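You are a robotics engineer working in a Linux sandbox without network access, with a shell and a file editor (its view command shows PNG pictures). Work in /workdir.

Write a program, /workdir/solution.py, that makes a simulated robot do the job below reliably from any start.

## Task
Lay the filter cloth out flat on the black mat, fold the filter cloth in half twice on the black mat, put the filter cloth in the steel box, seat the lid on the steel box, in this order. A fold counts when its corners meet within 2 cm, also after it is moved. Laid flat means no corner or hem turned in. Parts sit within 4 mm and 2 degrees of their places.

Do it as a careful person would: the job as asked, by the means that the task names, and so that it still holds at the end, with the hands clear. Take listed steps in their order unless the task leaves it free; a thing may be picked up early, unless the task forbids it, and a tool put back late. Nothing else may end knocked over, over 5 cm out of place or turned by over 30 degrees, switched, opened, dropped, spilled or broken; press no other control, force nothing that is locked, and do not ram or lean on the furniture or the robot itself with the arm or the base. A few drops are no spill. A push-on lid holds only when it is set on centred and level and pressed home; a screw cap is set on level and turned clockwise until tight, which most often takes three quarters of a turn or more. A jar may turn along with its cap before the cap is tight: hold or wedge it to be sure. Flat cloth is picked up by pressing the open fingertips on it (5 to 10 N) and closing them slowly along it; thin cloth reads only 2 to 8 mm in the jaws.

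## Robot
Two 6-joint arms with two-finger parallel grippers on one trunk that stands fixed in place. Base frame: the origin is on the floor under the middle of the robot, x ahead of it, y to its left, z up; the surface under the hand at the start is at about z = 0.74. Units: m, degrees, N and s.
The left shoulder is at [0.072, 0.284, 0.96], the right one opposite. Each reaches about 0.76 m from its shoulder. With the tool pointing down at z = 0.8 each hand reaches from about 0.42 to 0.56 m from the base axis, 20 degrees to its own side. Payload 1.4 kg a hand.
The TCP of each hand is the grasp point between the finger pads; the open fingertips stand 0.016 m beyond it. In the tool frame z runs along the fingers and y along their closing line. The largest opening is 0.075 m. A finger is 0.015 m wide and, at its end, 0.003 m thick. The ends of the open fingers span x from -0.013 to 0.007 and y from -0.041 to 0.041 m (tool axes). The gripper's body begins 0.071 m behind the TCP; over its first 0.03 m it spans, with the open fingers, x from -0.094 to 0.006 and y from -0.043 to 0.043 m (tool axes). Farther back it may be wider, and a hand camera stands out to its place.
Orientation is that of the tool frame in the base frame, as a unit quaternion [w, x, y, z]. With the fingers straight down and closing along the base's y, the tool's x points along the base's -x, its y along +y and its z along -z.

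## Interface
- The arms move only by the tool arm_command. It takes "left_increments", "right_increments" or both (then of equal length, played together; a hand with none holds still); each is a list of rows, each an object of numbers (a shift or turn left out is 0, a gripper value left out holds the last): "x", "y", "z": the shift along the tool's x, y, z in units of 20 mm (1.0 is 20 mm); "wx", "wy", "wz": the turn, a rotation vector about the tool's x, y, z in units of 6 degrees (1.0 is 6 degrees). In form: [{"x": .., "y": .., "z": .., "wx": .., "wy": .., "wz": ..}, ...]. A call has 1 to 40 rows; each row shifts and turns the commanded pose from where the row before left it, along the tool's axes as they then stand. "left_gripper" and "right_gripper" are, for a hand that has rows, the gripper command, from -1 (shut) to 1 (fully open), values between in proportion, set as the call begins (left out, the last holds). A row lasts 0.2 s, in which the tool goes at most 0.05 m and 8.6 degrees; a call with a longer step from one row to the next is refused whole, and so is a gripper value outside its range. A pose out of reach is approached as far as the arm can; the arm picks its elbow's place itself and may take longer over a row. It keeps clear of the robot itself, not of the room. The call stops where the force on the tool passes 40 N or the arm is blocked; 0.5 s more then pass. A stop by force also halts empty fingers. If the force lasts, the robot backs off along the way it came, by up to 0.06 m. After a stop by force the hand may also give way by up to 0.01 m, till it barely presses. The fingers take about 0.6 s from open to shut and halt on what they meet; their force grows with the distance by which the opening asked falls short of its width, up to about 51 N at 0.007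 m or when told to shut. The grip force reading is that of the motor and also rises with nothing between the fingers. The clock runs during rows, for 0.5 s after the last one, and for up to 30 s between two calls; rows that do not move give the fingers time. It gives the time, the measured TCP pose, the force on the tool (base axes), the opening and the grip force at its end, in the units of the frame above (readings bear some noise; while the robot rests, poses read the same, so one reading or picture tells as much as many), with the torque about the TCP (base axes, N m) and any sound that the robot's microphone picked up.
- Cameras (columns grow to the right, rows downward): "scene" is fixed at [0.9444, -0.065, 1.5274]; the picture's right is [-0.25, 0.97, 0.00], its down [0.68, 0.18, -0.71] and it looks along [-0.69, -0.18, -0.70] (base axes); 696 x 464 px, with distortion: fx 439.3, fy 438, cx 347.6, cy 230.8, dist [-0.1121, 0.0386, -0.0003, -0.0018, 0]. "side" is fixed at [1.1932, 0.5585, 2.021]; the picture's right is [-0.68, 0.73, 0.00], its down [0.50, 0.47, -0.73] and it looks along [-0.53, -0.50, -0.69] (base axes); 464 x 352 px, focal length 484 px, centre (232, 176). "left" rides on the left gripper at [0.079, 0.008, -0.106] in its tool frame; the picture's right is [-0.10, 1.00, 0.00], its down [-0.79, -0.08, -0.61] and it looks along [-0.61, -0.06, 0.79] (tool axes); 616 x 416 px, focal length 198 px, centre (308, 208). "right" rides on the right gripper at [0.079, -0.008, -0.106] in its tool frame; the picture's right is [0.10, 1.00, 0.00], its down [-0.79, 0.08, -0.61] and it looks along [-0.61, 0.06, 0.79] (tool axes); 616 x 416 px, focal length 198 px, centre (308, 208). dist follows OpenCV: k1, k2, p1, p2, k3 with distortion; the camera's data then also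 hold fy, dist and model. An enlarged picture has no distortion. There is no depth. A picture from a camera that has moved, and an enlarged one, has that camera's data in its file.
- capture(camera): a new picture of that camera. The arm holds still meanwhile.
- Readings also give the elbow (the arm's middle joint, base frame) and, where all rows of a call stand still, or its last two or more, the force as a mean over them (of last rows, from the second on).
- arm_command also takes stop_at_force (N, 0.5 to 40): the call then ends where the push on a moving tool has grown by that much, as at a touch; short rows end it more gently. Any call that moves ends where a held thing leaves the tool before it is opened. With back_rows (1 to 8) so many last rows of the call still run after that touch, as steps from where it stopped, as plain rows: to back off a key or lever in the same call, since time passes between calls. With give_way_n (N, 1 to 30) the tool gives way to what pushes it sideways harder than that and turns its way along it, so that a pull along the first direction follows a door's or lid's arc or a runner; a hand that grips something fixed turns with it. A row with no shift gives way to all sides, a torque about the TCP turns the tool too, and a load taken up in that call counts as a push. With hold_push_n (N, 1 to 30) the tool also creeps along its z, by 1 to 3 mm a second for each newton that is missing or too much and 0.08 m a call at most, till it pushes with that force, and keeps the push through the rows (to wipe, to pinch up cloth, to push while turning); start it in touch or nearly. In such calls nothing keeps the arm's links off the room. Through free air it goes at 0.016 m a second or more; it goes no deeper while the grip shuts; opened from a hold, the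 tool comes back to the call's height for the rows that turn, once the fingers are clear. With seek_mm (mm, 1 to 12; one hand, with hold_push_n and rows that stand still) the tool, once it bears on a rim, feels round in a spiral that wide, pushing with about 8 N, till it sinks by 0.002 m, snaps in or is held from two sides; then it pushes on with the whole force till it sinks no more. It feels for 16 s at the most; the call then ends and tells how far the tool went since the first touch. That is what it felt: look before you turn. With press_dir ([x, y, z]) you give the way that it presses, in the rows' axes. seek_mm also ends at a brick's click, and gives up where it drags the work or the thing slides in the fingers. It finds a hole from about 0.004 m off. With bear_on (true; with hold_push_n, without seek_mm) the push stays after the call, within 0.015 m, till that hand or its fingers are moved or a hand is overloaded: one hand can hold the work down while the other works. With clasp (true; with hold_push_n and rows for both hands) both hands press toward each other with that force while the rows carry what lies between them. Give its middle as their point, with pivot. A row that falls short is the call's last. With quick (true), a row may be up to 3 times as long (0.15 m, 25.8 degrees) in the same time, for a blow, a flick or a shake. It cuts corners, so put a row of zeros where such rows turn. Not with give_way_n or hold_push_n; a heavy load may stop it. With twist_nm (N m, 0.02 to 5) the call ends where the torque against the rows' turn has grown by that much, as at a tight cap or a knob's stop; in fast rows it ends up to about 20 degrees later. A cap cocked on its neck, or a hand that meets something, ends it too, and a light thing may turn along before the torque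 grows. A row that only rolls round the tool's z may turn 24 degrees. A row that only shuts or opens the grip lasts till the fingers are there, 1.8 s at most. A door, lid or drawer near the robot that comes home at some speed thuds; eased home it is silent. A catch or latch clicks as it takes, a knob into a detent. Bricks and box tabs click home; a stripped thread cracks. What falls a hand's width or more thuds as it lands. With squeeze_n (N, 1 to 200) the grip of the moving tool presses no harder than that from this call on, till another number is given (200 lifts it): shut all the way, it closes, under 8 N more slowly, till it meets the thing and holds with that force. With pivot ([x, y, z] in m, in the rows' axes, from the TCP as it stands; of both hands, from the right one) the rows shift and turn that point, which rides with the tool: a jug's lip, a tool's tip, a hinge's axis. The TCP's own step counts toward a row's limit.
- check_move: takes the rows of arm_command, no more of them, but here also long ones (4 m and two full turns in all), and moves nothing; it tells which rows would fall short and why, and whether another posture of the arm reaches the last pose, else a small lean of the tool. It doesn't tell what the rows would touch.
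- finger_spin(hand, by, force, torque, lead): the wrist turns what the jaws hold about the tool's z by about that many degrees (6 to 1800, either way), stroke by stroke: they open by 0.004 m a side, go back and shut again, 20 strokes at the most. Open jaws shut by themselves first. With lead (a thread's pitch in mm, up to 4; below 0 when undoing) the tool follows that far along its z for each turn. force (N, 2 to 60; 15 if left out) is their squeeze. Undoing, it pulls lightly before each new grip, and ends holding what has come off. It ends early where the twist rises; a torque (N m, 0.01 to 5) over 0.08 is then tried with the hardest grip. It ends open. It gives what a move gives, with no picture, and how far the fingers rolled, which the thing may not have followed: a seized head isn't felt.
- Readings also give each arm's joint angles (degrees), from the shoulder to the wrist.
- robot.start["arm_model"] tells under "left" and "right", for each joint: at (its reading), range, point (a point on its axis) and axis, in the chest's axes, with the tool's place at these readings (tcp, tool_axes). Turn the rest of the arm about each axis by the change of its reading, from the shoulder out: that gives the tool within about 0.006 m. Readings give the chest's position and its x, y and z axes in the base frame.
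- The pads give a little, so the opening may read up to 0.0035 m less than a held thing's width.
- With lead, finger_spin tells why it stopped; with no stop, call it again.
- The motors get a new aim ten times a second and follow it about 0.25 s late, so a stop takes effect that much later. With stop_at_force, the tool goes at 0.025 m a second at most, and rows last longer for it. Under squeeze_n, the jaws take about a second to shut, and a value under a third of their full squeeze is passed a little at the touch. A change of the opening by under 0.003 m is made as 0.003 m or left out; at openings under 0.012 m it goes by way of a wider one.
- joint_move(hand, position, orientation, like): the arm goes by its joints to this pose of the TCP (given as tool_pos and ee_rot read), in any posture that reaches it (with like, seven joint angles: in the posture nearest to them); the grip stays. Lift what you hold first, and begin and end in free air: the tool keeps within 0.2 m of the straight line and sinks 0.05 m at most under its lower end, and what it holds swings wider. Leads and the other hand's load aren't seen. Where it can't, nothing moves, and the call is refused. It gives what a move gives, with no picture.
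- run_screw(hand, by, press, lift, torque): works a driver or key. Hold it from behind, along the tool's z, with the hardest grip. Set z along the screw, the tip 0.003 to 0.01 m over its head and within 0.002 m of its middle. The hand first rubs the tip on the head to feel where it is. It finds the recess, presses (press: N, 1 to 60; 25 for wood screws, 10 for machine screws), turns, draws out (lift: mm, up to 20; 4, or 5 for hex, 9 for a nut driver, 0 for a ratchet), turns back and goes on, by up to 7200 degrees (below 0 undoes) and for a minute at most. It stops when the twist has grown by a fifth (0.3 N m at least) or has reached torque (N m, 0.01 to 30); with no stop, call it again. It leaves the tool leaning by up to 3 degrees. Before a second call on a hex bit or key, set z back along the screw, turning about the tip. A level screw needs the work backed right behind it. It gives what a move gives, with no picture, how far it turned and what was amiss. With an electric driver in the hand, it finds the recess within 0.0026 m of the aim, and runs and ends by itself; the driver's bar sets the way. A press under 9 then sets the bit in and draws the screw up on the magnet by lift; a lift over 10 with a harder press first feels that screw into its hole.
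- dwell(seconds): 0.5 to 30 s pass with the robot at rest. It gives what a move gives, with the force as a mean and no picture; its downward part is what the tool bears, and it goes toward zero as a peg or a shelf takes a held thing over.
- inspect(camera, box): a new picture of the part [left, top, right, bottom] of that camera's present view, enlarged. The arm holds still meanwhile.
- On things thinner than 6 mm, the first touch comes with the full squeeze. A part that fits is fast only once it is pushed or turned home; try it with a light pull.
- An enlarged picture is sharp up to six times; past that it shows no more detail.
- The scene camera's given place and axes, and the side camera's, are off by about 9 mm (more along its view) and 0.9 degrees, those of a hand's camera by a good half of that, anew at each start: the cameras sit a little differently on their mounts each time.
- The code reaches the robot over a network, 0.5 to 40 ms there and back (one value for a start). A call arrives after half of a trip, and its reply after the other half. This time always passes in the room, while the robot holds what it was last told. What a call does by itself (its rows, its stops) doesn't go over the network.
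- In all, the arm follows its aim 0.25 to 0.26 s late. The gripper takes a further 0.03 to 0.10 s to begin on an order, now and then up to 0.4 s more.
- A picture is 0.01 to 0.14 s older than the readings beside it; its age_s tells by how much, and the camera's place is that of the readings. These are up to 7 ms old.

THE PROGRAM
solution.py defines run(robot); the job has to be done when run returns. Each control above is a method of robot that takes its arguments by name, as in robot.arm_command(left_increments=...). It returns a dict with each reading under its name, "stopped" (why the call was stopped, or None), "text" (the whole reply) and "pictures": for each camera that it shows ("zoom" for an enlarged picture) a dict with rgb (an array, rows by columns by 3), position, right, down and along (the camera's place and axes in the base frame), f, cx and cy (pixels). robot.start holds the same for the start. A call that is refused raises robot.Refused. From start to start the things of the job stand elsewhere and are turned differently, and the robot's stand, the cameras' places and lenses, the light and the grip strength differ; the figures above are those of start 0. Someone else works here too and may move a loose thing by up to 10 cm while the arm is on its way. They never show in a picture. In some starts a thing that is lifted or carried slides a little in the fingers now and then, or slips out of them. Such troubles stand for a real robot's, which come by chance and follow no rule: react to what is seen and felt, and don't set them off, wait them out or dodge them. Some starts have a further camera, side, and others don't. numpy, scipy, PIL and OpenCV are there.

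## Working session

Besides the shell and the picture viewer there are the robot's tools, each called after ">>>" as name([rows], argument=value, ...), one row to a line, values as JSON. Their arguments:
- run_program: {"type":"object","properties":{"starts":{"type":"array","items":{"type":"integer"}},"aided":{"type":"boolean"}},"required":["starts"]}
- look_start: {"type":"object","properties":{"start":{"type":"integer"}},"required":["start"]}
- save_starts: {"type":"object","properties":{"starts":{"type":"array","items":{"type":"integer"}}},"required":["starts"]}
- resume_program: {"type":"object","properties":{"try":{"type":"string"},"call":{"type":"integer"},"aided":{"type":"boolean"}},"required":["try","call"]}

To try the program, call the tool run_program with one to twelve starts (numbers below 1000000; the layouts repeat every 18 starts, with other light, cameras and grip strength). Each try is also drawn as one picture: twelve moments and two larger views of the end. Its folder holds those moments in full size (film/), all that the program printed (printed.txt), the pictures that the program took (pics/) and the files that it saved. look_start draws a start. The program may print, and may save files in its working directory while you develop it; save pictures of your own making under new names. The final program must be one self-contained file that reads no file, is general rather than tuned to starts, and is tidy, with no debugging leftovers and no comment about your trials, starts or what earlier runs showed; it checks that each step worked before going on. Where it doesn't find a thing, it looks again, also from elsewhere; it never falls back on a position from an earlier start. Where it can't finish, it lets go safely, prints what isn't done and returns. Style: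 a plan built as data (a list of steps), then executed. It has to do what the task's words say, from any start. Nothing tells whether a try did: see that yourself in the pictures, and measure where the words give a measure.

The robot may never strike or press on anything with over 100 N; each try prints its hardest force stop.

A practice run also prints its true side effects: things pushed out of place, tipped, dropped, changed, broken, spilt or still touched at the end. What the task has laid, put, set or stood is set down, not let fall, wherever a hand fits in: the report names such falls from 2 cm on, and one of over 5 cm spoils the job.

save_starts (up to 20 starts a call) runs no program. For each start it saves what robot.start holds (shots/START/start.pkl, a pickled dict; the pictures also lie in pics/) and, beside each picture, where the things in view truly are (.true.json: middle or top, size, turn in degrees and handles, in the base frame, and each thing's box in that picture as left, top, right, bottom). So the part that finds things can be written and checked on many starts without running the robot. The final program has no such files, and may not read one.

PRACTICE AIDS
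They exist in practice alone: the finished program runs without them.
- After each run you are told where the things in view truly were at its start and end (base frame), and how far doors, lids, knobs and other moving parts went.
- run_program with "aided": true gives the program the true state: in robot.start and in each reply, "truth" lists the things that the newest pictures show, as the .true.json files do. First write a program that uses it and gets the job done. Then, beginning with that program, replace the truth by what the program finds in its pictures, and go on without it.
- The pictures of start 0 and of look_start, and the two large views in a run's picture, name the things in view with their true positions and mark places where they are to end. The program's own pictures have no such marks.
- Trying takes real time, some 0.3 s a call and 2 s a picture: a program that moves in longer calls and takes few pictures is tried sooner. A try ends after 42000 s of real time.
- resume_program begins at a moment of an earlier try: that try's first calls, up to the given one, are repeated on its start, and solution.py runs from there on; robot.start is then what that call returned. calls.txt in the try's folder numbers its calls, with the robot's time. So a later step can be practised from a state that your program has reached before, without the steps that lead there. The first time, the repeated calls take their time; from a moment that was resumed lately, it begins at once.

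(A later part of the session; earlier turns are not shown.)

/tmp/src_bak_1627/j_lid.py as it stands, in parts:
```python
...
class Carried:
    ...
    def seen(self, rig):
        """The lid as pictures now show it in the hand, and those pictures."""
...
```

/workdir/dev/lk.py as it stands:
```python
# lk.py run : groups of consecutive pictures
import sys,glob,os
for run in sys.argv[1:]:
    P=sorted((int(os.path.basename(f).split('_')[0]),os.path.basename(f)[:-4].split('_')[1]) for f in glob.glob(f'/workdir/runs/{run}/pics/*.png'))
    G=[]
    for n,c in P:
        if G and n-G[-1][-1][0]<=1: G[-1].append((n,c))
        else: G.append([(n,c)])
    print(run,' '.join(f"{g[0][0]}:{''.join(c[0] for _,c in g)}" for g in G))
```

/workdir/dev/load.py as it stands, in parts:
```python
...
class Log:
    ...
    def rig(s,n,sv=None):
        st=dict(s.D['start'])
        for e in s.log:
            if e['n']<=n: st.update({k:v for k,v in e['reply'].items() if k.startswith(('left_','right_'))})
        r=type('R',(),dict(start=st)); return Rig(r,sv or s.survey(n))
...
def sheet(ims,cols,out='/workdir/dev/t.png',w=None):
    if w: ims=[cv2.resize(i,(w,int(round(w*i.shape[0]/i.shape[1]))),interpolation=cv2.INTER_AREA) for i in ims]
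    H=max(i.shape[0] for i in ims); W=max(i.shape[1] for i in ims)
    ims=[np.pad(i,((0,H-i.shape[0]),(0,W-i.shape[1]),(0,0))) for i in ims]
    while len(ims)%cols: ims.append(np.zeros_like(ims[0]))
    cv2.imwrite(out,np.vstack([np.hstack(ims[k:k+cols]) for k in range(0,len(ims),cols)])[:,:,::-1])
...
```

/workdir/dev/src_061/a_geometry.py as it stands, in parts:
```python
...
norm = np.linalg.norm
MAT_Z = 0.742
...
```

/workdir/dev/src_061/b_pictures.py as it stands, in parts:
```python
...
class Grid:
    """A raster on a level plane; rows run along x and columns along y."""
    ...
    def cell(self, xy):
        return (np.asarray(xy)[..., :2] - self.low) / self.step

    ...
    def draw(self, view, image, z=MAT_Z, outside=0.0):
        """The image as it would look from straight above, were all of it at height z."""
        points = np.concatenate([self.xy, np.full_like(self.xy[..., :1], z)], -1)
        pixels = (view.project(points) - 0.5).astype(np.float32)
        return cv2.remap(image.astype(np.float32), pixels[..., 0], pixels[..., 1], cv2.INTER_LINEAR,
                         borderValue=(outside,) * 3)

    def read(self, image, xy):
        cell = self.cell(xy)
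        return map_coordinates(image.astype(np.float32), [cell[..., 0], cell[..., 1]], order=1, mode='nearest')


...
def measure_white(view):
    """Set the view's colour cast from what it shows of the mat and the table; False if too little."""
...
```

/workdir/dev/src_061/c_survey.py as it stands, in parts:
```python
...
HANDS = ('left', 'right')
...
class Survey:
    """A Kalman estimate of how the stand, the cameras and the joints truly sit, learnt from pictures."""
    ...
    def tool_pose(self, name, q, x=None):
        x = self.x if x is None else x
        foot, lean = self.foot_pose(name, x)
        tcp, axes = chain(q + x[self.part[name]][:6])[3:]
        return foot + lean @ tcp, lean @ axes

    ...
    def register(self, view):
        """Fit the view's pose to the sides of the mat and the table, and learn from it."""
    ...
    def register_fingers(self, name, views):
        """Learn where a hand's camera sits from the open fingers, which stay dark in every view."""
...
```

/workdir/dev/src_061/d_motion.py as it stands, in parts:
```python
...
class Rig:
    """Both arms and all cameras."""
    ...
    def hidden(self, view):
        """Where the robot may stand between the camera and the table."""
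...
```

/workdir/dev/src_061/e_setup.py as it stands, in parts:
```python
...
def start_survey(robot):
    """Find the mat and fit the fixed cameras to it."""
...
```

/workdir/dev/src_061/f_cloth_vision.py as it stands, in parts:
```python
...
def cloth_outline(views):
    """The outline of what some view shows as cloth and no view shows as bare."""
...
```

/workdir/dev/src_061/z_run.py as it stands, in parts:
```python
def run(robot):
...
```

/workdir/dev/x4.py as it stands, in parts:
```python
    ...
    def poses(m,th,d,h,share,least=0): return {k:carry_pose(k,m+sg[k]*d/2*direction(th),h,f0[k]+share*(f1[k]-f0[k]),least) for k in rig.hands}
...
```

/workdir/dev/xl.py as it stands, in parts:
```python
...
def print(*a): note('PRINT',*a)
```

```bash
cd /workdir; cat src/d_motion.py src/a_geometry.py
```

```text
# ---------------------------------------------------------------- motion

JOINT_SIGNS = {'left': np.array([-1, 1, 1, 1, 1, 1]), 'right': np.array([1, 1, 1, 1, -1, -1])}
JOINT_STIFFNESS = np.array([80., 80, 80, 10, 10, 10])
JOINT_EASE = np.array([1, 1, 1, 0.5, 0.3, 0.3])
OPEN = 0.075
ROW_TIME = 0.2
GRIPPER_BALLS = np.array([[-0.044, 0, -0.12, 0.04], [-0.066, 0, -0.085, 0.045], [-0.022, 0, -0.085, 0.045],
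                          [0.04, 0, -0.105, 0.014], [0.085, 0, -0.112, 0.021], [-0.02, 0, -0.045, 0.032],
                          [-0.008, 0, -0.015, 0.02], [-0.003, 0, 0.005, 0.012]])
PLATE = np.array([[-0.09, -0.432, 0.795], [0.161, 0.432, 0.858]])
PLATE_MARGINS = np.array([0.017, 0.015, 0.017, 0.017, 0.034, 0.035, 0.015, 0.016, 0.038, 0.038, 0.048])
ARM_GAP = 0.02
ELBOW_SPARE = rad(37)


def grip_axes(facing, tilt=0.0, tilt_heading=None):
    """Tool axes with the camera looking along facing, and the fingers tilted toward tilt_heading."""
    toward = facing if tilt_heading is None else tilt_heading
    return turn(-tilt * np.r_[left_of(direction(toward)), 0]) @ about_z(facing) @ FINGERS_DOWN


def gap_between(balls, others):
    return (norm(balls[:, None, :3] - others[:, :3], axis=2) - balls[:, 3:] - others[:, 3]).min()


def tip_jacobian(q):
    def tip(angles):
        tcp, axes = chain(angles)[3:]
        return tcp + axes @ TCP_TO_TIP
    return np.array([(tip(q + 1e-4 * e) - tip(q)) / 1e-4 for e in np.eye(6)]).T


class Hand:
    """One arm, addressed by the true pose of the point between its fingertips."""

    def __init__(self, name, survey, start, obstacles):
        self.name, self.survey, self.obstacles = name, survey, obstacles
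        self.read(start)
        self.aim = self.q.copy()
        self.goal = self.q.copy()
        self.load, self.support, self.burden = np.zeros(6), np.zeros(6), 0.0
        self.opening, self.astray = OPEN, False

    def read(self, reply):
        angles = np.array(reply[self.name + '_joint angles'])[[0, 1, 3, 4, 5, 6]]
        self.q = rad(angles - [0, 0, 0, 0, 90, 0]) * JOINT_SIGNS[self.name]
        self.width = reply[self.name + '_grip_width']

    @property
    def foot(self):
        return self.survey.foot_pose(self.name)[0]

    def pose(self, q=None):
        tcp, axes = self.survey.tool_pose(self.name, self.q if q is None else q)
        return tcp + axes @ TCP_TO_TIP, axes

    @property
    def tip(self):
        return self.pose()[0]

    def joints(self, tip, axes):
        return self.survey.joints_for(self.name, tip - axes @ TCP_TO_TIP, axes)

    def crowding(self, q):
        """How far each part of the hand intrudes on the room kept round the robot, the table and the things on it."""
        balls = self.balls(q)[-11:]
        shift, swing = self.survey.stand()
        centres = (balls[:, :3] - shift) @ swing
        gaps = [norm(centres - np.clip(centres, *PLATE), axis=1) - balls[:, 3] - PLATE_MARGINS,
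                norm(balls[3:, :2] - self.foot[:2], axis=1) - balls[3:, 3] - 0.07,
                balls[:-3, 2] - balls[:-3, 3] - MAT_Z - 0.015]
        gaps += [thing.gaps(balls[:-2]) - 0.013 for thing in self.obstacles.values()]
        return np.maximum(-np.concatenate(gaps), 0)

    def can_take(self, q, intrusion=0.0):
        return joint_room(q) > rad(2) and self.crowding(q).max() <= intrusion

    def reach(self, tip, axes, guess=None, hinge=None):
        """Joint angles that put the fingertips there, the axes turned as little as need be, and that about the hinge."""
        def misfit(q):
            place, actual = self.pose(q)
            error = turn_vector(actual @ axes.T)
            error = error if hinge is None else error - 0.7 * (error @ hinge) * hinge
            return np.r_[(place - tip) / 0.0005, error / rad(10), self.crowding(q) / 0.001]

        low, high = JOINT_LOW + rad(2), JOINT_HIGH - rad(2)
        low[2] = np.interp(tip[2] - MAT_Z, [0.035, 0.08], [low[2], ELBOW_SPARE + rad(2)])
        q = self.joints(tip, axes)
        guess = q if guess is None else guess
        if self.can_take(q) and q[2] > low[2] and abs(q[5] - guess[5]) < np.pi:
            return q
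        return least_squares(misfit, np.clip(guess, low + 0.01, high - 0.01), bounds=(low, high), ftol=1e-3,
                             max_nfev=60).x

    def shifted(self, q, tip):
        """Joint angles near these that bring the fingertips to this place nearby."""
        for _ in range(3):
            slopes = self.survey.foot_pose(self.name)[1] @ tip_jacobian(q) * JOINT_EASE
            step = slopes.T @ np.linalg.solve(slopes @ slopes.T + 1e-4 * np.eye(3), tip - self.pose(q)[0])
            q = np.clip(q + JOINT_EASE * step, JOINT_LOW - rad(2), JOINT_HIGH + rad(2))
        return q

    def outward(self, xy):
        return heading(np.asarray(xy)[:2] - self.foot[:2])

    def balls(self, q=None):
        """Balls (x, y, z, radius) that cover the arm; the last eight are the hand."""
        q = (self.q if q is None else q) + self.survey.x[self.survey.part[self.name]][:6]
        elbow, joint, wrist, tcp, axes = chain(q)
        motor = wrist + 0.055 * np.cross(about_z(q[0])[:, 1], unit(joint - wrist))
        centres = np.vstack([np.linspace(0 * elbow, elbow, 6), np.linspace(elbow, joint, 6), wrist, motor,
                             tcp + GRIPPER_BALLS[:, :3] @ axes.T])
        foot, lean = self.survey.foot_pose(self.name)
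        return np.c_[foot + centres @ lean.T, np.r_[np.full(14, 0.042), GRIPPER_BALLS[:, 3]]]

    def fingers(self, q, opening):
        """Balls that cover the fingers at this opening."""
        tip, axes = self.pose(q)
        return np.array([np.r_[tip + axes @ [x, side * (opening / 2 + y), z], radius] for side in (1, -1)
                         for x, y, z, radius in ((0, 0, -0.006, 0.008), (-0.004, 0.002, -0.024, 0.012),
                                                 (-0.01, 0.004, -0.045, 0.018))])

    def bearing(self, force, q=None):
        """The joint offsets with which the fingertips exert this force."""
        return tip_jacobian(self.q if q is None else q).T @ (self.survey.stand()[1].T @ force) / JOINT_STIFFNESS

    def aims_along(self, path, load):
        """Joint aims that make the sticking joints follow the path, bear the hand's burden and end with this load."""
        usual = stiction(self.q)
        lead = np.clip(self.aim - self.q - self.load - self.support, -1.8 * usual, 1.8 * usual)
        ways = first_ways = np.sign(lead)
        surplus = np.maximum(np.abs(lead) - usual, -rad(0.15)) * (np.abs(lead) > 0.6 * usual) * (not self.load.any())
        driven, last, aims = np.zeros(6, bool), self.q, []
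        for k, q in enumerate(path):
            moves, presses = np.abs(q - last) > rad(0.1), np.abs(load) > 0.5 * usual
            ways = np.where(presses, np.sign(load), np.where(moves, np.sign(q - last), ways))
            driven, last = driven | moves | presses, np.where(moves, q, last)
            kept = (ways == first_ways) * (np.abs(q - self.q) < rad(15)) * ~presses
            lead = lead + driven * np.clip(ways * (stiction(q) + kept * surplus) - lead, -rad(1.6), rad(1.6))
            share = min((k + 1) / max(len(path) - 1, 1), 1)
            self.support = self.bearing(self.burden * UP, q) if self.burden else np.zeros(6)
            aims.append(q + lead + self.support + self.load + share * (load - self.load))
        return aims


def row_between(before, after):
    """The row that leads from one set of joint angles to another."""
    (tcp, axes), (next_tcp, next_axes) = chain(before)[3:], chain(after)[3:]
    numbers = np.r_[axes.T @ (next_tcp - tcp) / 0.02, turn_vector(axes.T @ next_axes) / rad(6)]
    return dict(zip(('x', 'y', 'z', 'wx', 'wy', 'wz'), numbers.tolist()))


def row_length(before, after):
    """That row's share of the longest step allowed."""
    numbers = list(row_between(before, after).values())
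    return max(norm(numbers[:3]) * 0.02 / 0.049, norm(numbers[3:]) * 6 / 8.4)


def short_steps(before, after):
    """The way between two sets of joint angles for each hand, cut into steps that a row can make."""
    parts = int(np.ceil(max(row_length(a, b) for a, b in zip(before, after))))
    if parts <= 1:
        return [after]
    stops = np.linspace(before, after, parts + 1)
    return [step for a, b in zip(stops, stops[1:]) for step in short_steps(a, b)]


def paced(path):
    """The path (steps by hands by joints), slowed where it is fast and eased in and out."""
    briskest = np.interp(path[1:, :, 2:3], rad([40, 70]), rad([6, 13]))  # a stretched arm shakes
    lengths = np.maximum([max(map(row_length, before, after)) for before, after in zip(path, path[1:])],
                         (np.abs(np.diff(path, axis=0)) / briskest).max((1, 2)))
    gone = np.cumsum(lengths) - lengths / 2
    allowed = np.minimum(np.sqrt(0.04 + np.minimum(0.5 * gone, 0.22 * (lengths.sum() - gone))), 0.86)
    times = np.r_[0, np.cumsum(np.maximum(lengths / allowed, 1))]
    return interp1d(times, path, axis=0)(np.linspace(0, times[-1], int(np.ceil(times[-1] - 0.01)) + 1))


class Rig:
    """Both arms and all cameras."""

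    def __init__(self, robot, survey):
        self.robot, self.survey, self.obstacles, self.time = robot, survey, {}, 0.0
        self.left, self.right = self.hands = [Hand(name, survey, robot.start, self.obstacles) for name in HANDS]

    def other(self, hand):
        return self.right if hand is self.left else self.left

    def hidden(self, view):
        """Where the robot may stand between the camera and the table."""
        mask = np.uint8(~view.clear_of_gripper())
        shift, swing = self.survey.stand()
        plate = np.array([[x, y, z] for x in np.linspace(*PLATE[:, 0], 3) for y in np.linspace(*PLATE[:, 1], 9)
                          for z in PLATE[:, 2]]) @ swing.T + shift
        plate = plate[(plate - view.place) @ view.axes[:, 2] > 0.05]
        if len(plate):
            cv2.fillConvexPoly(mask, cv2.convexHull(np.int32(view.project(plate))), 1)
        for hand in self.hands:
            for ball in hand.balls()[:0 if hand.name == view.camera else None]:
                depth = (ball[:3] - view.place) @ view.axes[:, 2]
                if depth > 0.1:
                    radius = (ball[3] + 0.022) * view.focal[0] * norm(ball[:3] - view.place) / depth ** 2
                    cv2.circle(mask, tuple(int(n) for n in view.project(ball[:3])), int(radius), 1, -1)
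        return mask > 0

    def read(self, reply):
        for hand in self.hands:
            hand.read(reply)
        self.time = reply['time_s']
        return reply

    def anchor(self, hand):
        """Make the pose where the hand is its commanded pose, which is unknown after a row fell short."""
        q = hand.q.copy()
        tcp, axes = chain(q)[3:]
        angles = np.degrees(q * JOINT_SIGNS[hand.name]) + [0, 0, 0, 0, 90, 0]
        with suppress(self.robot.Refused):
            self.read(self.robot.joint_move(hand=hand.name, position=(self.survey.foot[hand.name] + tcp).tolist(),
                                            orientation=np.roll(Rotation.from_matrix(axes).as_quat(), 1).tolist(),
                                            like=np.insert(angles, 2, 0).tolist()))
            hand.aim, hand.astray = q, False
        note('anchor', hand.name, not hand.astray)

    def command(self, steps, **arguments):
        """One call that leads the hands' aims through these steps; its reply, and the number of rows that ran."""
        for hand, aims in steps.items():
            arguments[hand.name + '_increments'] = [row_between(a, b) for a, b in zip([hand.aim] + aims, aims)]
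        reply = self.read(self.robot.arm_command(**arguments))
        short = dict(re.findall(r'(\w+) hand out of reach.*?row (\d+)', reply['text'])) if len(steps) == 2 else {}
        count = min([len(aims)] + [int(row) for row in short.values()])
        for hand, aims in steps.items():
            hand.aim, hand.astray = aims[count - 1], hand.astray or hand.name in short
            if reply['stopped']:
                hand.aim, hand.goal, hand.astray = hand.q.copy(), hand.q.copy(), False
                hand.load, hand.support = np.zeros(6), np.zeros(6)
            adrift = hand.opening > 0 and np.abs(hand.aim - hand.q - hand.load).max() > rad(4)
            if (hand.astray or adrift) and hand.tip[2] > MAT_Z + 0.025:
                self.anchor(hand)
        return reply, count

    def set_jaws(self, openings):
        for hand, opening in openings.items():
            hand.opening = opening
        return {hand.name + '_gripper': float(2 * opening / OPEN - 1) for hand, opening in openings.items()}

    def play(self, paths, openings=None, loads=None, **options):
        """Run joint paths of equal length; False if the robot stopped short of their end."""
        hands, aims = list(paths), []
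        path = paced(np.stack([[hand.q] + list(paths[hand]) for hand in hands], 1))
        for k, hand in enumerate(hands):
            load = (loads or {}).get(hand, np.zeros(6))
            aims.append(hand.aims_along(list(path[1:, k]) + [path[-1, k]], load))
            hand.goal, hand.load = path[-1, k], load
        steps = [np.array([hand.aim for hand in hands])]
        for step in np.stack(aims, 1):
            steps += short_steps(steps[-1], step)
        steps, jaws, setbacks = steps[1:], self.set_jaws(openings or {}), 0
        while steps:
            chunk = (short_steps(np.array([hand.aim for hand in hands]), steps[0]) + steps[1:])
            reply, count = self.command({hand: [step[k] for step in chunk[:40]] for k, hand in enumerate(hands)},
                                        **jaws, **options)
            setbacks += count < len(chunk[:40])
            stuck_at_rest = re.search(rf'row {count} .*blocked;', reply['stopped'] or '')
            if reply['stopped'] and not stuck_at_rest or 'meet the other arm' in reply['text'] or setbacks > 3:
                return False
            steps, jaws = chunk[count:], {}
        return True

    def skirt(self, before, after, depth=3):
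        """The step from one set of joint angles to the next, with more stops where it would cut close by something."""
        middle = {hand: (before[hand] + q) / 2 for hand, q in after.items()}
        cutting = [hand for hand, q in middle.items() if hand.crowding(q).max() > 0.007]
        if not cutting or not depth:
            return [after]
        for hand in cutting:
            place = (hand.pose(before[hand])[0] + hand.pose(after[hand])[0]) / 2
            middle[hand] = hand.reach(place, hand.pose(middle[hand])[1], middle[hand])
        if any(hand.crowding(middle[hand]).max() > 0.007 for hand in cutting):
            return [after]
        return self.skirt(before, middle, depth - 1) + self.skirt(middle, after, depth - 1)

    def trace(self, routes, speed, rows=1, arcs=False):
        """Joint paths that lead the fingertips in step through lists of joint angles, straight or round the shoulder."""
        steps = [{hand: hand.q for hand in routes}]
        stops = {hand: [(hand.pose(q)[0], q) for q in [hand.q] + route] for hand, route in routes.items()}
        for k in range(len(next(iter(routes.values())))):
            legs = {hand: stop[k] + stop[k + 1] for hand, stop in stops.items()}
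            count = max(max(norm(end - tip) / (speed * ROW_TIME), np.abs(end_q - q).max() / rad(12))
                        for tip, q, end, end_q in legs.values())
            for share in np.linspace(0, 1, max(int(np.ceil(count)), rows) + 1)[1:]:
                step = {}
                for hand, (tip, q, end, end_q) in legs.items():
                    place = tip + share * (end - tip)
                    if arcs:
                        radii = norm(np.array([tip, end])[:, :2] - hand.foot[:2], axis=1)
                        place[:2] = hand.foot[:2] + np.interp(share, [0, 1], radii) * direction(hand.outward(place))
                    step[hand] = hand.shifted(q + share * (end_q - q), place)
                    if share < 1 and hand.crowding(step[hand]).max() > 0.003:
                        step[hand] = hand.reach(place, hand.pose(step[hand])[1], step[hand])
                steps += self.skirt(steps[-1], step)
        return {hand: [step[hand] for step in steps[1:]] for hand in routes}

    def line(self, routes, speed=0.2, rows=1, **extras):
        return self.play(self.trace(routes, speed, rows), **extras)

    def swing(self, goals, **extras):
        """Go to these joint angles by the shortest way."""
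        count = int(max(np.abs(q - hand.q).max() / rad(12) for hand, q in goals.items())) + 2
        return self.play({hand: np.linspace(hand.q, q, count)[1:] for hand, q in goals.items()}, **extras)

    def travel(self, goals, **extras):
        """Go through free air to these joint angles, one hand waiting for the other where they would meet."""
        paths = self.trace({hand: [q] for hand, q in goals.items()}, 0.25, arcs=True)
        count = len(next(iter(paths.values())))
        balls = [[hand.balls(q) for q in [hand.q] + paths.get(hand, [hand.q] * count)] for hand in self.hands]

        def steps(wait):
            return np.clip(np.arange(count + abs(wait) + 1)[:, None] - np.maximum([wait, -wait], 0), 0, count)

        def gap(wait):
            return min(gap_between(balls[0][i], balls[1][j]) for i, j in steps(wait))

        wait = max((0, -count // 2, count // 2, -count, count), key=lambda wait: min(gap(wait), ARM_GAP))
        went = self.play({hand: [([hand.q] + paths[hand])[k] for k in ks[1:]]
                          for hand, ks in zip(self.hands, steps(wait).T) if hand in goals}, **extras)
        return went or all(norm(hand.tip - hand.pose(q)[0]) < 0.035 for hand, q in goals.items())

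    def settle(self, hands, within=0.003, tries=2):
        """Nudge the joints until the fingertips rest where they were last sent."""
        for _ in range(tries):
            astray = [hand for hand in hands if norm(hand.tip - hand.pose(hand.goal)[0]) > within]
            if astray:
                self.play({hand: [hand.goal] for hand in astray})

    def grip(self, openings, rows=2, **options):
        """Set the fingers' openings while the arms keep their aim."""
        self.command({hand: [hand.aim] * rows for hand in openings}, **self.set_jaws(openings), **options)

    def rest(self, seconds):
        self.read(self.robot.dwell(seconds=seconds))

    def look(self, camera):
        """A new picture; that of a hand camera is fitted to the mat."""
        for pause in (0, 1.0):
            if pause:
                self.rest(pause)
            view = self.survey.view(camera, self.robot.capture(camera=camera)['pictures'][camera])
            view.registered = camera not in HANDS or self.survey.register(view)
            if view.registered:
                break
        view.hidden = self.hidden(view)
        return view

    def glance(self, hand):
        """A new picture of a hand's camera, placed by the arm's readings alone."""
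        return self.survey.view(hand.name, self.robot.capture(camera=hand.name)['pictures'][hand.name])

    def zoom(self, view, points, margin=0.0):
        """An enlarged picture, from where the view was taken, of the part round these points."""
        spots = np.array([point + margin * np.array([x, y, 0]) for point in points for x in (-1, 1) for y in (-1, 1)])
        pixels, size = view.project(spots), np.array(view.rgb.shape[1::-1])
        span = size * np.clip((np.ptp(pixels, axis=0) / size).max(), 1 / 6, 1)
        corner = np.clip((pixels.min(0) + pixels.max(0) - span) / 2, 0, size - span)
        box = [int(n) for n in np.r_[corner, corner + span]]
        close = self.survey.view(view.camera, self.robot.inspect(camera=view.camera, box=box)['pictures']['zoom'])
        close.place, close.axes = view.place, view.axes
        close.hidden = self.hidden(close)
        return close

    def fixed_views(self, points, margin=0.0):
        """Enlarged pictures of these points from the cameras that stand in the room."""
        return [self.zoom(self.survey.view(*start), points, margin) for start in self.survey.fixed.items()]

    def close_views(self, hands, points, margin):
        """Enlarged pictures of these points from the cameras in the room and those of these hands."""
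        return self.fixed_views(points, margin) + [self.zoom(self.look(hand.name), points, margin) for hand in hands]
"""Spread a filter cloth on the mat, fold it twice, box it and seat the lid.

Lengths are in metres and angles in radians. Places are held in the mat frame:
the origin is on the floor under the mat's middle, x points to the wall, y to the left.
"""
import re
from collections import Counter, namedtuple
from contextlib import suppress
from functools import cached_property
from itertools import cycle, permutations

import cv2
import numpy as np
from scipy.interpolate import interp1d
from scipy.ndimage import gaussian_filter1d, map_coordinates, minimum_filter1d
from scipy.optimize import least_squares
from scipy.spatial.transform import Rotation

rad = np.radians
norm = np.linalg.norm

MAT_Z = 0.742
MAT_HALF = np.array([0.215, 0.200])
TABLE_SIDES = np.array([0.364, 0.455, 0.245, 0.465])
SIDE_NORMALS = np.array([[1., 0, 0], [0, 1, 0], [-1, 0, 0], [0, -1, 0]])
UP = np.array([0., 0, 1])


class Failed(Exception):
    """A step cannot be finished."""


class Spoilt(Failed):
    """A step has failed in a way that leaves the folds in doubt."""


# ---------------------------------------------------------------- geometry

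def turn(vector):
    return cv2.Rodrigues(np.asarray(vector, float))[0]


def turn_vector(matrix):
    return Rotation.from_matrix(matrix).as_rotvec()


def about_z(angle):
    return turn([0, 0, angle])


def unit(vector):
    vector = np.asarray(vector, float)
    return vector / np.maximum(norm(vector, axis=-1, keepdims=True), 1e-12)


def heading(vector):
    return np.arctan2(vector[1], vector[0])


def direction(angle):
    return np.array([np.cos(angle), np.sin(angle)])


def left_of(vector):
    return np.stack([-vector[..., 1], vector[..., 0]], -1)


def wrap(angle, period=2 * np.pi):
    return (angle + period / 2) % period - period / 2


def at(xy, height=0.0):
    """The point at this height over the mat's surface."""
    return np.array([xy[0], xy[1], MAT_Z + height])


class Square:
    """A square block: its middle, the heading of one side, half its side, and the height and slope of its top."""

    def __init__(self, middle, yaw, half, height=0.0, slope=(0.0, 0.0)):
        self.middle, self.yaw, self.half, self.height = np.array(middle[:2]), wrap(yaw, np.pi / 2), half, height
        self.slope = np.array(slope)

    def top(self, xy):
        """The points of its top's plane over these places."""
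        return np.concatenate([xy, MAT_Z + self.height + (xy - self.middle) @ self.slope[:, None]], -1)

    def local(self, points):
        return (np.asarray(points)[..., :2] - self.middle) @ about_z(self.yaw)[:2, :2]

    def corners(self):
        return self.middle + self.half * np.array([[1, 1], [-1, 1], [-1, -1], [1, -1]]) @ about_z(-self.yaw)[:2, :2]

    def outside(self, points):
        """How far the points lie outside the square, seen from above; negative inside."""
        beyond = np.abs(self.local(points)) - self.half
        return norm(np.maximum(beyond, 0), axis=-1) + np.minimum(beyond.max(-1), 0)

    def gaps(self, balls):
        """How far each ball (x, y, z, radius) is from the walls."""
        return np.hypot(self.outside(balls), np.maximum(balls[:, 2] - MAT_Z - self.height, 0)) - balls[:, 3]


# ---------------------------------------------------------------- arm kinematics

SHOULDER_OFFSET, UPPER_ARM, FOREARM, FOREARM_BEND, WRIST_LINK = 0.02, 0.264, 0.25224, rad(13.76), 0.074
WRIST_TO_TCP = np.array([0.044, 0, 0.1663])
TCP_TO_TIP = np.array([-0.001, 0, 0.0185])
FINGERS_DOWN = np.diag([-1., 1, -1])
JOINT_LOW = rad([-140, -80, 26, -84, -80, -113])
JOINT_HIGH = rad([140, 112, 168, 84, 80, 113])


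def chain(q):
    """Elbow, wrist pitch joint, wrist centre, TCP and tool axes, from the arm's foot."""
    swing = about_z(q[0])
    elbow = np.array([SHOULDER_OFFSET + UPPER_ARM * np.sin(q[1]), 0, UPPER_ARM * np.cos(q[1])])
    slope = q[1] + q[2] - FOREARM_BEND
    joint = elbow + FOREARM * np.array([np.sin(slope), 0, np.cos(slope)])
    pitch = swing @ turn([0, q[1] + q[2] + q[3] - np.pi, 0])
    axes = pitch @ turn([q[4], 0, 0]) @ about_z(q[5]) @ FINGERS_DOWN
    wrist = swing @ joint - WRIST_LINK * pitch[:, 2]
    return swing @ elbow, swing @ joint, wrist, wrist + axes @ WRIST_TO_TCP, axes


def solve_chain(tcp, axes):
    """Joint angles for a TCP pose; the elbow angle goes negative where it is too far."""
    wrist = tcp - axes @ WRIST_TO_TCP
    swing = heading(wrist)
    local = about_z(-swing) @ axes @ FINGERS_DOWN
    pitch = np.arctan2(local[0, 2], local[2, 2])
    side = -np.arcsin(np.clip(local[1, 2], -1, 1))
    roll = np.arctan2(local[1, 0], local[1, 1])
    out = np.hypot(*wrist[:2]) + WRIST_LINK * np.sin(pitch) - SHOULDER_OFFSET
    high = wrist[2] + WRIST_LINK * np.cos(pitch)
    cosine = (out ** 2 + high ** 2 - UPPER_ARM ** 2 - FOREARM ** 2) / (2 * UPPER_ARM * FOREARM)
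    bend = np.arccos(np.clip(cosine, -1, 1))
    lift = np.arctan2(out, high) - np.arctan2(FOREARM * np.sin(bend), UPPER_ARM + FOREARM * np.cos(bend))
    elbow = bend + FOREARM_BEND - max(cosine - 1, 0)
    return np.array([swing, lift, elbow, pitch + np.pi - lift - elbow, side, roll])


def stiction(q):
    """How far each joint trails its aim; the shoulder's friction grows with its load."""
    return rad([0.44, max(0.85 + 0.9 * np.sin(q[1]), 0.6), 1.1, 1.25, 1.05, 0.95])


def joint_room(q):
    """The smallest distance of any joint from the end of its working range."""
    return min((q - JOINT_LOW).min(), (JOINT_HIGH - q).min())
```

>>> save_starts(starts=[248,249,250,251,252,253,254,255,256,257,258,259])

```text
shots/248: start.pkl, pics/000_scene.true.json, pics/000_right.true.json, pics/000_left.true.json, pics/000_side.true.json
shots/249: start.pkl, pics/000_scene.true.json, pics/000_right.true.json, pics/000_left.true.json, pics/000_side.true.json
shots/250: start.pkl, pics/000_scene.true.json, pics/000_right.true.json, pics/000_left.true.json, pics/000_side.true.json
shots/251: start.pkl, pics/000_scene.true.json, pics/000_right.true.json, pics/000_left.true.json, pics/000_side.true.json
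shots/252: start.pkl, pics/000_scene.true.json, pics/000_right.true.json, pics/000_left.true.json, pics/000_side.true.json
shots/253: start.pkl, pics/000_scene.true.json, pics/000_right.true.json, pics/000_left.true.json, pics/000_side.true.json
shots/254: start.pkl, pics/000_scene.true.json, pics/000_right.true.json, pics/000_left.true.json, pics/000_side.true.json
shots/255: start.pkl, pics/000_scene.true.json, pics/000_right.true.json, pics/000_left.true.json, pics/000_side.true.json
shots/256: start.pkl, pics/000_scene.true.json, pics/000_right.true.json, pics/000_left.true.json, pics/000_side.true.json
shots/257: start.pkl, pics/000_scene.true.json, pics/000_right.true.json, pics/000_left.true.json, pics/000_side.true.json
shots/258: start.pkl, pics/000_scene.true.json, pics/000_right.true.json, pics/000_left.true.json, pics/000_side.true.json
shots/259: start.pkl, pics/000_scene.true.json, pics/000_right.true.json, pics/000_left.true.json, pics/000_side.true.json
```

```bash
cd /workdir; for s in 248 249 250 251 253 255 256 257 259; do python3 dev/lk.py 061_start$s; cat runs/061_start$s/printed.txt; done; cat runs/061_start256/pics/331_zoom.json; ls dev | tr '\n' ' '; nproc
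```

```text
061_start248 0:lrss 2:lr 6:lr 9:lr 13:lr 16:zzlzrz 24:lrzzzz 32:l 48:lrzzzz 56:lr 75:lrzzzz 83:lr 102:lrzzzz 109:lr 123:l 142:lrzzzz 150:l 167:lrzzzz 175:lr 193:lrzzzz 200:lr 217:lrzzzzzzzzzzzzzzzzzzzz 241:r 256:lrzzzzzzzzzzzzzzzzzzzz 280:r 295:lrzzzzzzzzzzzzzzzzzzzz 318:lr 335:lrzzzzzzzzzzzzzzzzzzzz 358:lr 374:lrzzzzzzzzzzzzzzzzzzzz 398:r 416:lrzzzzzzzzzzzzzzzzzzzz 439:r 454:lrzzzzzzzzzzzzzzzzzzzz 478:r 482:r 486:r 490:r 496:l 501:l 505:l 526:lrzzzz 533:lr 543:l 547:zz 552:zz 557:lrzzzz 564:r 580:lrzz 585:zzlzr 597:zzlz 602:zzlz 619:lrzz 624:rz 627:rzzzlz
Done.
061_start249 0:lrss 2:lr 6:lr 9:lr 13:lr 16:zzlzrz 24:lrzzzz 32:l 48:lrzzzz 56:l 72:lrzzzz 80:lr 101:lrzzzz 108:lr 130:lrzzzzz 138:zzzzzzzzzzzzzzz 154:r 167:lrzzzz 175:lr 195:lrzzzzzzzzzzzzzzzzzzzz 219:l 238:lrzzzzzzzzzzzzzzzzzzzz 261:l 266:l 270:l 277:r 281:r 285:r 289:r 293:r 316:lrzzzz 324:lr 333:r 336:zz 341:zz 348:lrzzzz 355:r 372:lrzz 377:zzlzr 390:zzlz 395:zzlz 414:lrzz 419:rz 422:rzzzlz 429:zzlzr 441:zzlz 446:zzlz 465:lrzz 470:rz 473:rzzzlz
Done.
061_start250 0:lrss 2:lr 6:lr 9:lr 13:lr 16:zzlzrz 24:lrzzzz 32:l 48:lrzzzz 56:l 70:l 87:lrzzzz 95:lr 114:lrzzzz 121:lr 141:lrzzzz 149:lr 166:lrzzzz 174:lr 191:lrzzzzzzzzzzzzzzzzzzzz 214:lr 232:lrzzzzzzzzzzzzzzzzz 252:zzz 256:r 268:lrzzzz 275:lr 292:lrzzzzzzzzzzzzzzzzzzzz 315:l 327:lrzzzzzzzzzzzzzzzzzzzz 351:lr 370:lrzzzzzzzzzzzzzzzzzzzz 393:r 405:lrzzzzzzzzzzzzzzzzzzzz 428:r 433:r 437:r 441:r 445:r 452:l 456:l 460:l 481:lrzzzz 488:lr 498:l 502:zz 507:zz 512:lrzzzz 520:r 531:lrzz 537:zzlzr 549:zzlz 554:zzlz 574:lrzz 579:rz 582:rzzzlz
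Done.
061_start251 0:lrss 2:lr 6:lr 9:lr 13:lr 16:zzlzrz 24:lrzzzz 32:l 52:lrzzzz 60:lr 74:l 95:lrzzzzzzzzzzzzzzzzzzzz 119:lr 140:lrzzzz 148:lr 169:lrzzzzzzzzzzzzzzzzz 189:zzz 193:l 209:lrzzzzzzzzzzzzzzzzzzzz 233:l 245:lrzzzzzzzzzzzzzzzzzzzz 269:lr 289:lrzzzzzzzzzzzzzzzzzzzz 312:lr 333:lrzzzzz 341:zzzzzzzzzzzzzzz 357:l 369:lrzzzzzzzzzzzzzzzzzzzz 392:l 404:lrzzzzzzzzzzzzz 420:zzzzzzz 428:l 432:l 436:l 440:l 445:l 451:r 455:r 460:r 464:r 485:lrzzzz 492:lr 505:r 509:zz 515:lrzzzz 522:r 535:lrzz 540:zzlzr 552:zzlz 558:zzlz 577:lrzz 582:rz 585:rzzzlz 593:zzlzr 605:zzlz 610:zzlz 630:lrzz 635:rz 638:rzzzlz
Done.
061_start253 0:lrss 2:lr 6:lr 9:lr 13:lr 16:zzlzrz 24:lrzzzz 32:l 48:lrzzzz 56:lr 78:lrzzzz 86:lr 105:lrzzzzzzzzzzzzzzzzzzzz 129:l 142:lrzzzzzzzzzzzzzzzzzz 163:zz 166:l 171:l 175:l 182:r 187:r 191:r 196:r 221:lrzzzz 228:lr 238:r 243:zz 248:zz 253:lrzzzz 261:r 278:lrzz 283:zzlzr 294:zzlz 299:zzlz 319:lrzz 324:rz 328:rzzzlz
Done.
061_start255 0:lrss 2:lr 6:lr 9:lr 13:lr 16:zzlzrz 24:lrzzzz 32:l 48:lrzzzz 56:l 72:lrzzzz 80:lr 102:lrz 106:zzz 110:lr 129:lrzzzzz 137:zzzzzzzzzzzzzzz 153:l 166:lrzzzzzzzzzzzzzzzzz 186:zzz 190:l 203:lrzzzz 210:lr 227:lrzzzzzzzzzzzzzzzzzzzz 251:r 263:lrzzzzzzzzzzzzzzzzzzzz 286:r 291:r 295:r 302:l 306:l 329:lrzzzz 336:lr 352:l 360:l 365:zz 369:zz 374:lrzzzz 381:r 394:lrzz 399:zzlzr 411:zzlz 416:zzlz 435:lrzz 440:rz 444:rzzzlz
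Done.
061_start256 0:lrss 2:lr 6:lr 9:lr 13:lr 16:zzlzrz 24:lrzzzz 32:l 48:lrzzzz 56:lr 78:lrzzzz 86:lr 105:lrzzzz 113:lr 136:lrzzzzzzzzzzzzzzzzzzzz 159:l 172:lrzzzzzzzzzzzzz 188:zzzzzzz 196:r 209:lrzzzzzzzzzzzzzzzzzzzz 232:r 237:r 244:l 248:l 252:l 273:lrzzzz 281:lr 290:l 295:zz 298:zz 303:lrzzzz 311:r 323:lrzz 328:zzlzr 341:zzlz 346:zzlz 364:lrzz 369:rz 372:rzzzlz
spread the cloth out: a corner was lost on the way
Done.
061_start257 0:lrss 2:lr 6:lr 9:lr 13:lr 16:zzlzrz 24:lrzzzz 32:l 48:lrzzzz 56:lr 70:l 84:l 100:lrzzzz 107:lr 122:lr 135:l 151:lrzzzz 158:lr 175:l 195:lrzzzz 203:lr 223:lrzzzz 231:lr 251:lrzzzzzzzzzzzzzzzzzzzz 274:r 286:lrzzzzzzzzzzzzzzzzzz 307:zz 310:r 314:r 318:r 323:r 329:l 333:l 338:l 342:l 361:lrzzzz 369:lr 381:l 393:l 405:l 409:zz 414:zz 419:lrzzzz 427:r 439:lrzz 444:zzlzr 456:zzlz 461:zzlz 480:lrzz 485:rz 488:rzzzlz 495:zzlzr 508:zzlz 513:zzlz 531:lrzz 536:rz 539:rzzzlz
Done.
061_start259 0:lrss 2:lr 6:lr 9:lr 13:lr 16:zzlzrz 24:lrzzzz 32:l 48:lrzzzz 56:lr 78:lrzzzz 86:lr 105:lrzzzzzzzzzzzzzzzzzzzz 129:l 146:lrzzzz 153:lr 171:lrzzzzzzzzzzzzzzzzzzzz 195:r 207:lrzzzz 215:lr 235:lrzzzzzzzzzzzzzzzzzzzz 259:r 263:r 267:r 271:r 278:l 282:l 287:l 308:lrzzzz 316:lr 325:l 330:zz 335:zz 340:lrzzzz 347:r 363:lrzz 368:zzlzr 381:zzlz 386:zzlz 405:lrzz 410:rz 413:rzzzlz
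Done.
{"position": [0.1209, 0.2101, 1.1159], "right": [0.9128, 0.4046, 0.0551], "down": [0.0123, -0.1621, 0.9867], "along": [0.4082, -0.9, -0.1529], "f": 990.7, "cx": -77.9, "cy": 486.2, "age_s": 0.026}an1.py an10.py an100.py an101.py an102.py an103.py an104.py an105.py an106.py an107.py an108.py an109.py an11.py an110.py an111.py an112.py an113.py an114.py an115.py an12.py an120.py an121.py an122.py an123.py an124.py an125.py an126.py an127.py an128.py an129.py an13.py an130.py an131.py an132.py an133.py an134.py an135.py an136.py an14.py an140.py an140.txt an141.py an142.py an143.py an144.py an145.py an146.py an147.py an148.py an15.py an150.py an151.py an152.py an153.py an154.py an155.py an156.py an157.py an158.py an159.py an16.py an160.py an161.py an162.py an17.py an170.py an171.py an172.py an173.py an174.py an175.py an176.py an177.py an178.py an18.py an180.py an181.py an182.py an183.py an184.py an19.py an2.py an20.py an21.py an22.py an23.py an24.py an25.py an26.py an27.py an28.py an29.py an3.py an30.py an31.py an32.py an33.py an34.py an35.py an36.py an37.py an38.py an4.py an40.py an41.py an42.py an43.py an44.py an45.py an46.py an47.py an48.py an49.py an5.py an50.py an51.py an52.py an53.py an54.py an55.py an56.py an57.py an58.py an59.py an6.py an60.py an61.py an62.py an63.py an64.py an65.py an66.py an67.py an68.py an69.py an7.py an70.py an71.py an72.py an73.py an74.py an75.py an76.py an77.py an78.py an79.py an8.py an80.py an81.py an82.py an83.py an84.py an85.py an86.py an87.py an88.py an89.py an9.py an90.py an91.py an92.py an93.py an94.py an95.py an96.py an97.py an98.py an99.py base0.py beside.pkl boxlooks.pkl build.py caldata.pkl calls.py calres.pkl cond.py cross.pkl dry.py dry15.py dry16.py dry18.py dry19.py dry20.py dry21.py dry22.py e1.py e200.py ed.py f1feas.py f2c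 f2d.py f2end.pkl f2feat.pkl f2feat2.pkl f2feat3.pkl f2feat4.pkl f2l.py f2looks.pkl f2views.pkl fake.py fc final_061.py folds.pkl harness.py held.pkl i_box_swing.py k1.py k2.py k3.py k4.py k5.py k6.py k7.py k8.py k9.py kin.py last.sh lay.py limits.pkl lint.py lk.py load.py m_scene0.png m_scene1.png m_scene2.png mean_left.png mean_right.png mont.py multi.pkl open_a.pkl open_b.pkl open_c.pkl order.py p1.py p2.py p3.py pl.py pl2.py pn.py q1.py q2.py q3.py q4.py q5.py q6.py scoops.pkl sh.py sh2.py sh3.py shp.py sol_030.py solution_x17.py src_026 src_029 src_030 src_032 src_033 src_034 src_035 src_036 src_037 src_038 src_039 src_040 src_041 src_048 src_053 src_054 src_055 src_055b src_056 src_061 src_corner_folds src_hang_f2 t.png t1.png t2.png tile.py tips.pkl tk.py tk2.py tow.pkl tow.py tr.py track.pkl vis0.py x1.py x10.py x11.py x12.py x13.py x14.py x15.py x16.py x17.py x18.py x19.py x2.py x20.py x21.py x22.py x23.py x24.py x25.py x26.py x27.py x28.py x29.py x3.py x30.py x31.py x32.py x33.py x34.py x35.py x36.py x37.py x38.py x39.py x39h.py x4.py x5.py x6.py x7.py x8.py x9.py xc.py xh.py xk.py xl.py xp.py xs.py xt.py 2
```

```bash
cd /workdir; cat > dev/rp.py <<'E'
# replay of a final-build run from its pics/
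exec(open('/workdir/dev/load.py').read())
import os
def note(*a): 
    if VERB: print(*a)
VERB=False
for nm in 'stage stage_things stage_tip stage_lid stage_box stage_flap stage_left stage_scoop'.split(): globals()[nm]=lambda *a,**k:None
class Pics:
    def __init__(s,run):
        s.run=run; s.start=pickle.load(open(f'/workdir/shots/{run.split("start")[1]}/start.pkl','rb'))
        s.F={int(os.path.basename(f).split('_')[0]):f for f in glob.glob(f'/workdir/runs/{run}/pics/*.png')}
        cache=f'/workdir/dev/fc/{run}.sv'
        r=type('R',(),dict(start=s.start))
        if os.path.exists(cache): s.poses,s.sv,s.qs=pickle.load(open(cache,'rb')); sv=Survey.__new__(Survey); sv.__dict__.update(s.sv); s.sv=sv; s.rig=Rig(r,sv); return
        sv=s.sv=start_survey(r); s.rig=Rig(r,sv); s.poses={}; s.qs={}; seen={'left':[],'right':[]}; q={}
        for n in sorted(s.F):
            cam=s.cam(n)
            if n and cam in HANDS:
                v=sv.view(cam,s.data(n)); high=sv.tool_pose(cam,v.q)[0][2]>MAT_Z+.06
                ok=high and sv.register(v)
                if n<16:
                    if ok and measure_white(v): sv.white[cam]=v.white
                    seen[cam].append(v)
                    if len(seen[cam])==4: sv.register_fingers(cam,seen[cam])
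                s.poses[n]=(v.place,v.axes,ok); q[cam]=v.q
            s.qs[n]=dict(q)
        pickle.dump((s.poses,sv.__dict__,s.qs),open(cache,'wb'))
    def cam(s,n): return os.path.basename(s.F[n])[:-4].split('_')[1]
    def data(s,n):
        d=json.load(open(s.F[n][:-3]+'json')); d['rgb']=cv2.imread(s.F[n])[:,:,::-1].copy(); return d
    def view(s,n,hide=True):
        cam,d=s.cam(n),s.data(n); m=n
        if cam=='zoom':
            cam=next((c for c in('scene','side') if c in s.start['pictures'] and norm(np.array(s.start['pictures'][c]['position'])-d['position'])<.002),None)
            if cam is None:
                m=max(k for k in s.poses if k<n and norm(np.array(json.load(open(s.F[k][:-3]+'json'))['position'])-d['position'])<.004); cam=s.cam(m)
        v=s.sv.view(cam,d)
        if cam in HANDS: v.place,v.axes,v.registered=s.poses[m]
        k=n+1 if s.F.get(n+1) and s.cam(n)=='left' and s.cam(n+1)=='right' else n
        for h in s.rig.hands: h.q=s.qs[k][h.name]
        if hide: v.hidden=s.rig.hidden(v)
        return v
    def look(s,n):
        'views of a mat look beginning at picture n'
        nf=len([c for c in('scene','side') if c in s.start['pictures']])
        return [v for v in(s.view(n),s.view(n+1)) if v.registered]+[s.view(n+2+nf+k) for k in range(nf)]
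E
cat > dev/an185.py <<'E'
exec(open('/workdir/dev/rp.py').read())
F2={248:557,249:348,250:512,251:515,253:253,255:374,256:303,257:419,258:342,259:340}
L=[(k,n) for k,n in F2.items()]+[(258,855)]
k0=int(sys.argv[1])
for k,n in L[k0::2]:
    P=Pics(f'061_start{k}'); V=P.look(n); o=cloth_outline(V)
    print(k,n,np.array(sorted(cv2.minAreaRect(np.float32(o.points))[1]))*1e3,round(o.area/.159**2,3),flush=True)
E
(timeout 560 python3 dev/an185.py 0 & timeout 560 python3 dev/an185.py 1; wait)
```

```text
249 348 [159.445 165.734] 0.96
248 557 [162.009 162.596] 0.994
251 515 [159.682 161.33 ] 0.918
250 512 [162.744 170.413] 1.017
253 253 [165.876 167.714] 1.025
255 374 [154.641 169.641] 0.967
256 303 [166.865 166.867] 0.965
257 419 [156.466 174.229] 1.017
259 340 [160.613 169.798] 1.028
258 342 [159.87  177.278] 1.046
258 855 [161.092 173.019] 1.05
```

```bash
cd /workdir; cat > dev/an186.py <<'E'
exec(open('/workdir/dev/rp.py').read())
F2={248:557,249:348,250:512,251:515,253:253,255:374,256:303,257:419,258:342,259:340}
L=[(k,n) for k,n in F2.items()]+[(258,855)]
ims=[]
for k,n in L:
    P=Pics(f'061_start{k}'); V=P.look(n); o=cloth_outline(V)
    g=Grid(o.middle-.11,o.middle+.11,.0009); row=[]
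    for v in V:
        im=np.ascontiguousarray(g.draw(v,v.rgb,MAT_Z+.003).astype(np.uint8))
        cv2.polylines(im,[np.int32(np.round(g.cell(o.points)[:,::-1]))],True,(0,255,0),1)
        cv2.putText(im,f'{k} {n} {v.camera}',(3,14),0,.5,(255,255,0),1); row.append(im[:244,:244])
    ims+=row+[0*row[0]]*(4-len(row))
sheet(ims,8)
E
python3 dev/an186.py
```

```text
(no output)
```

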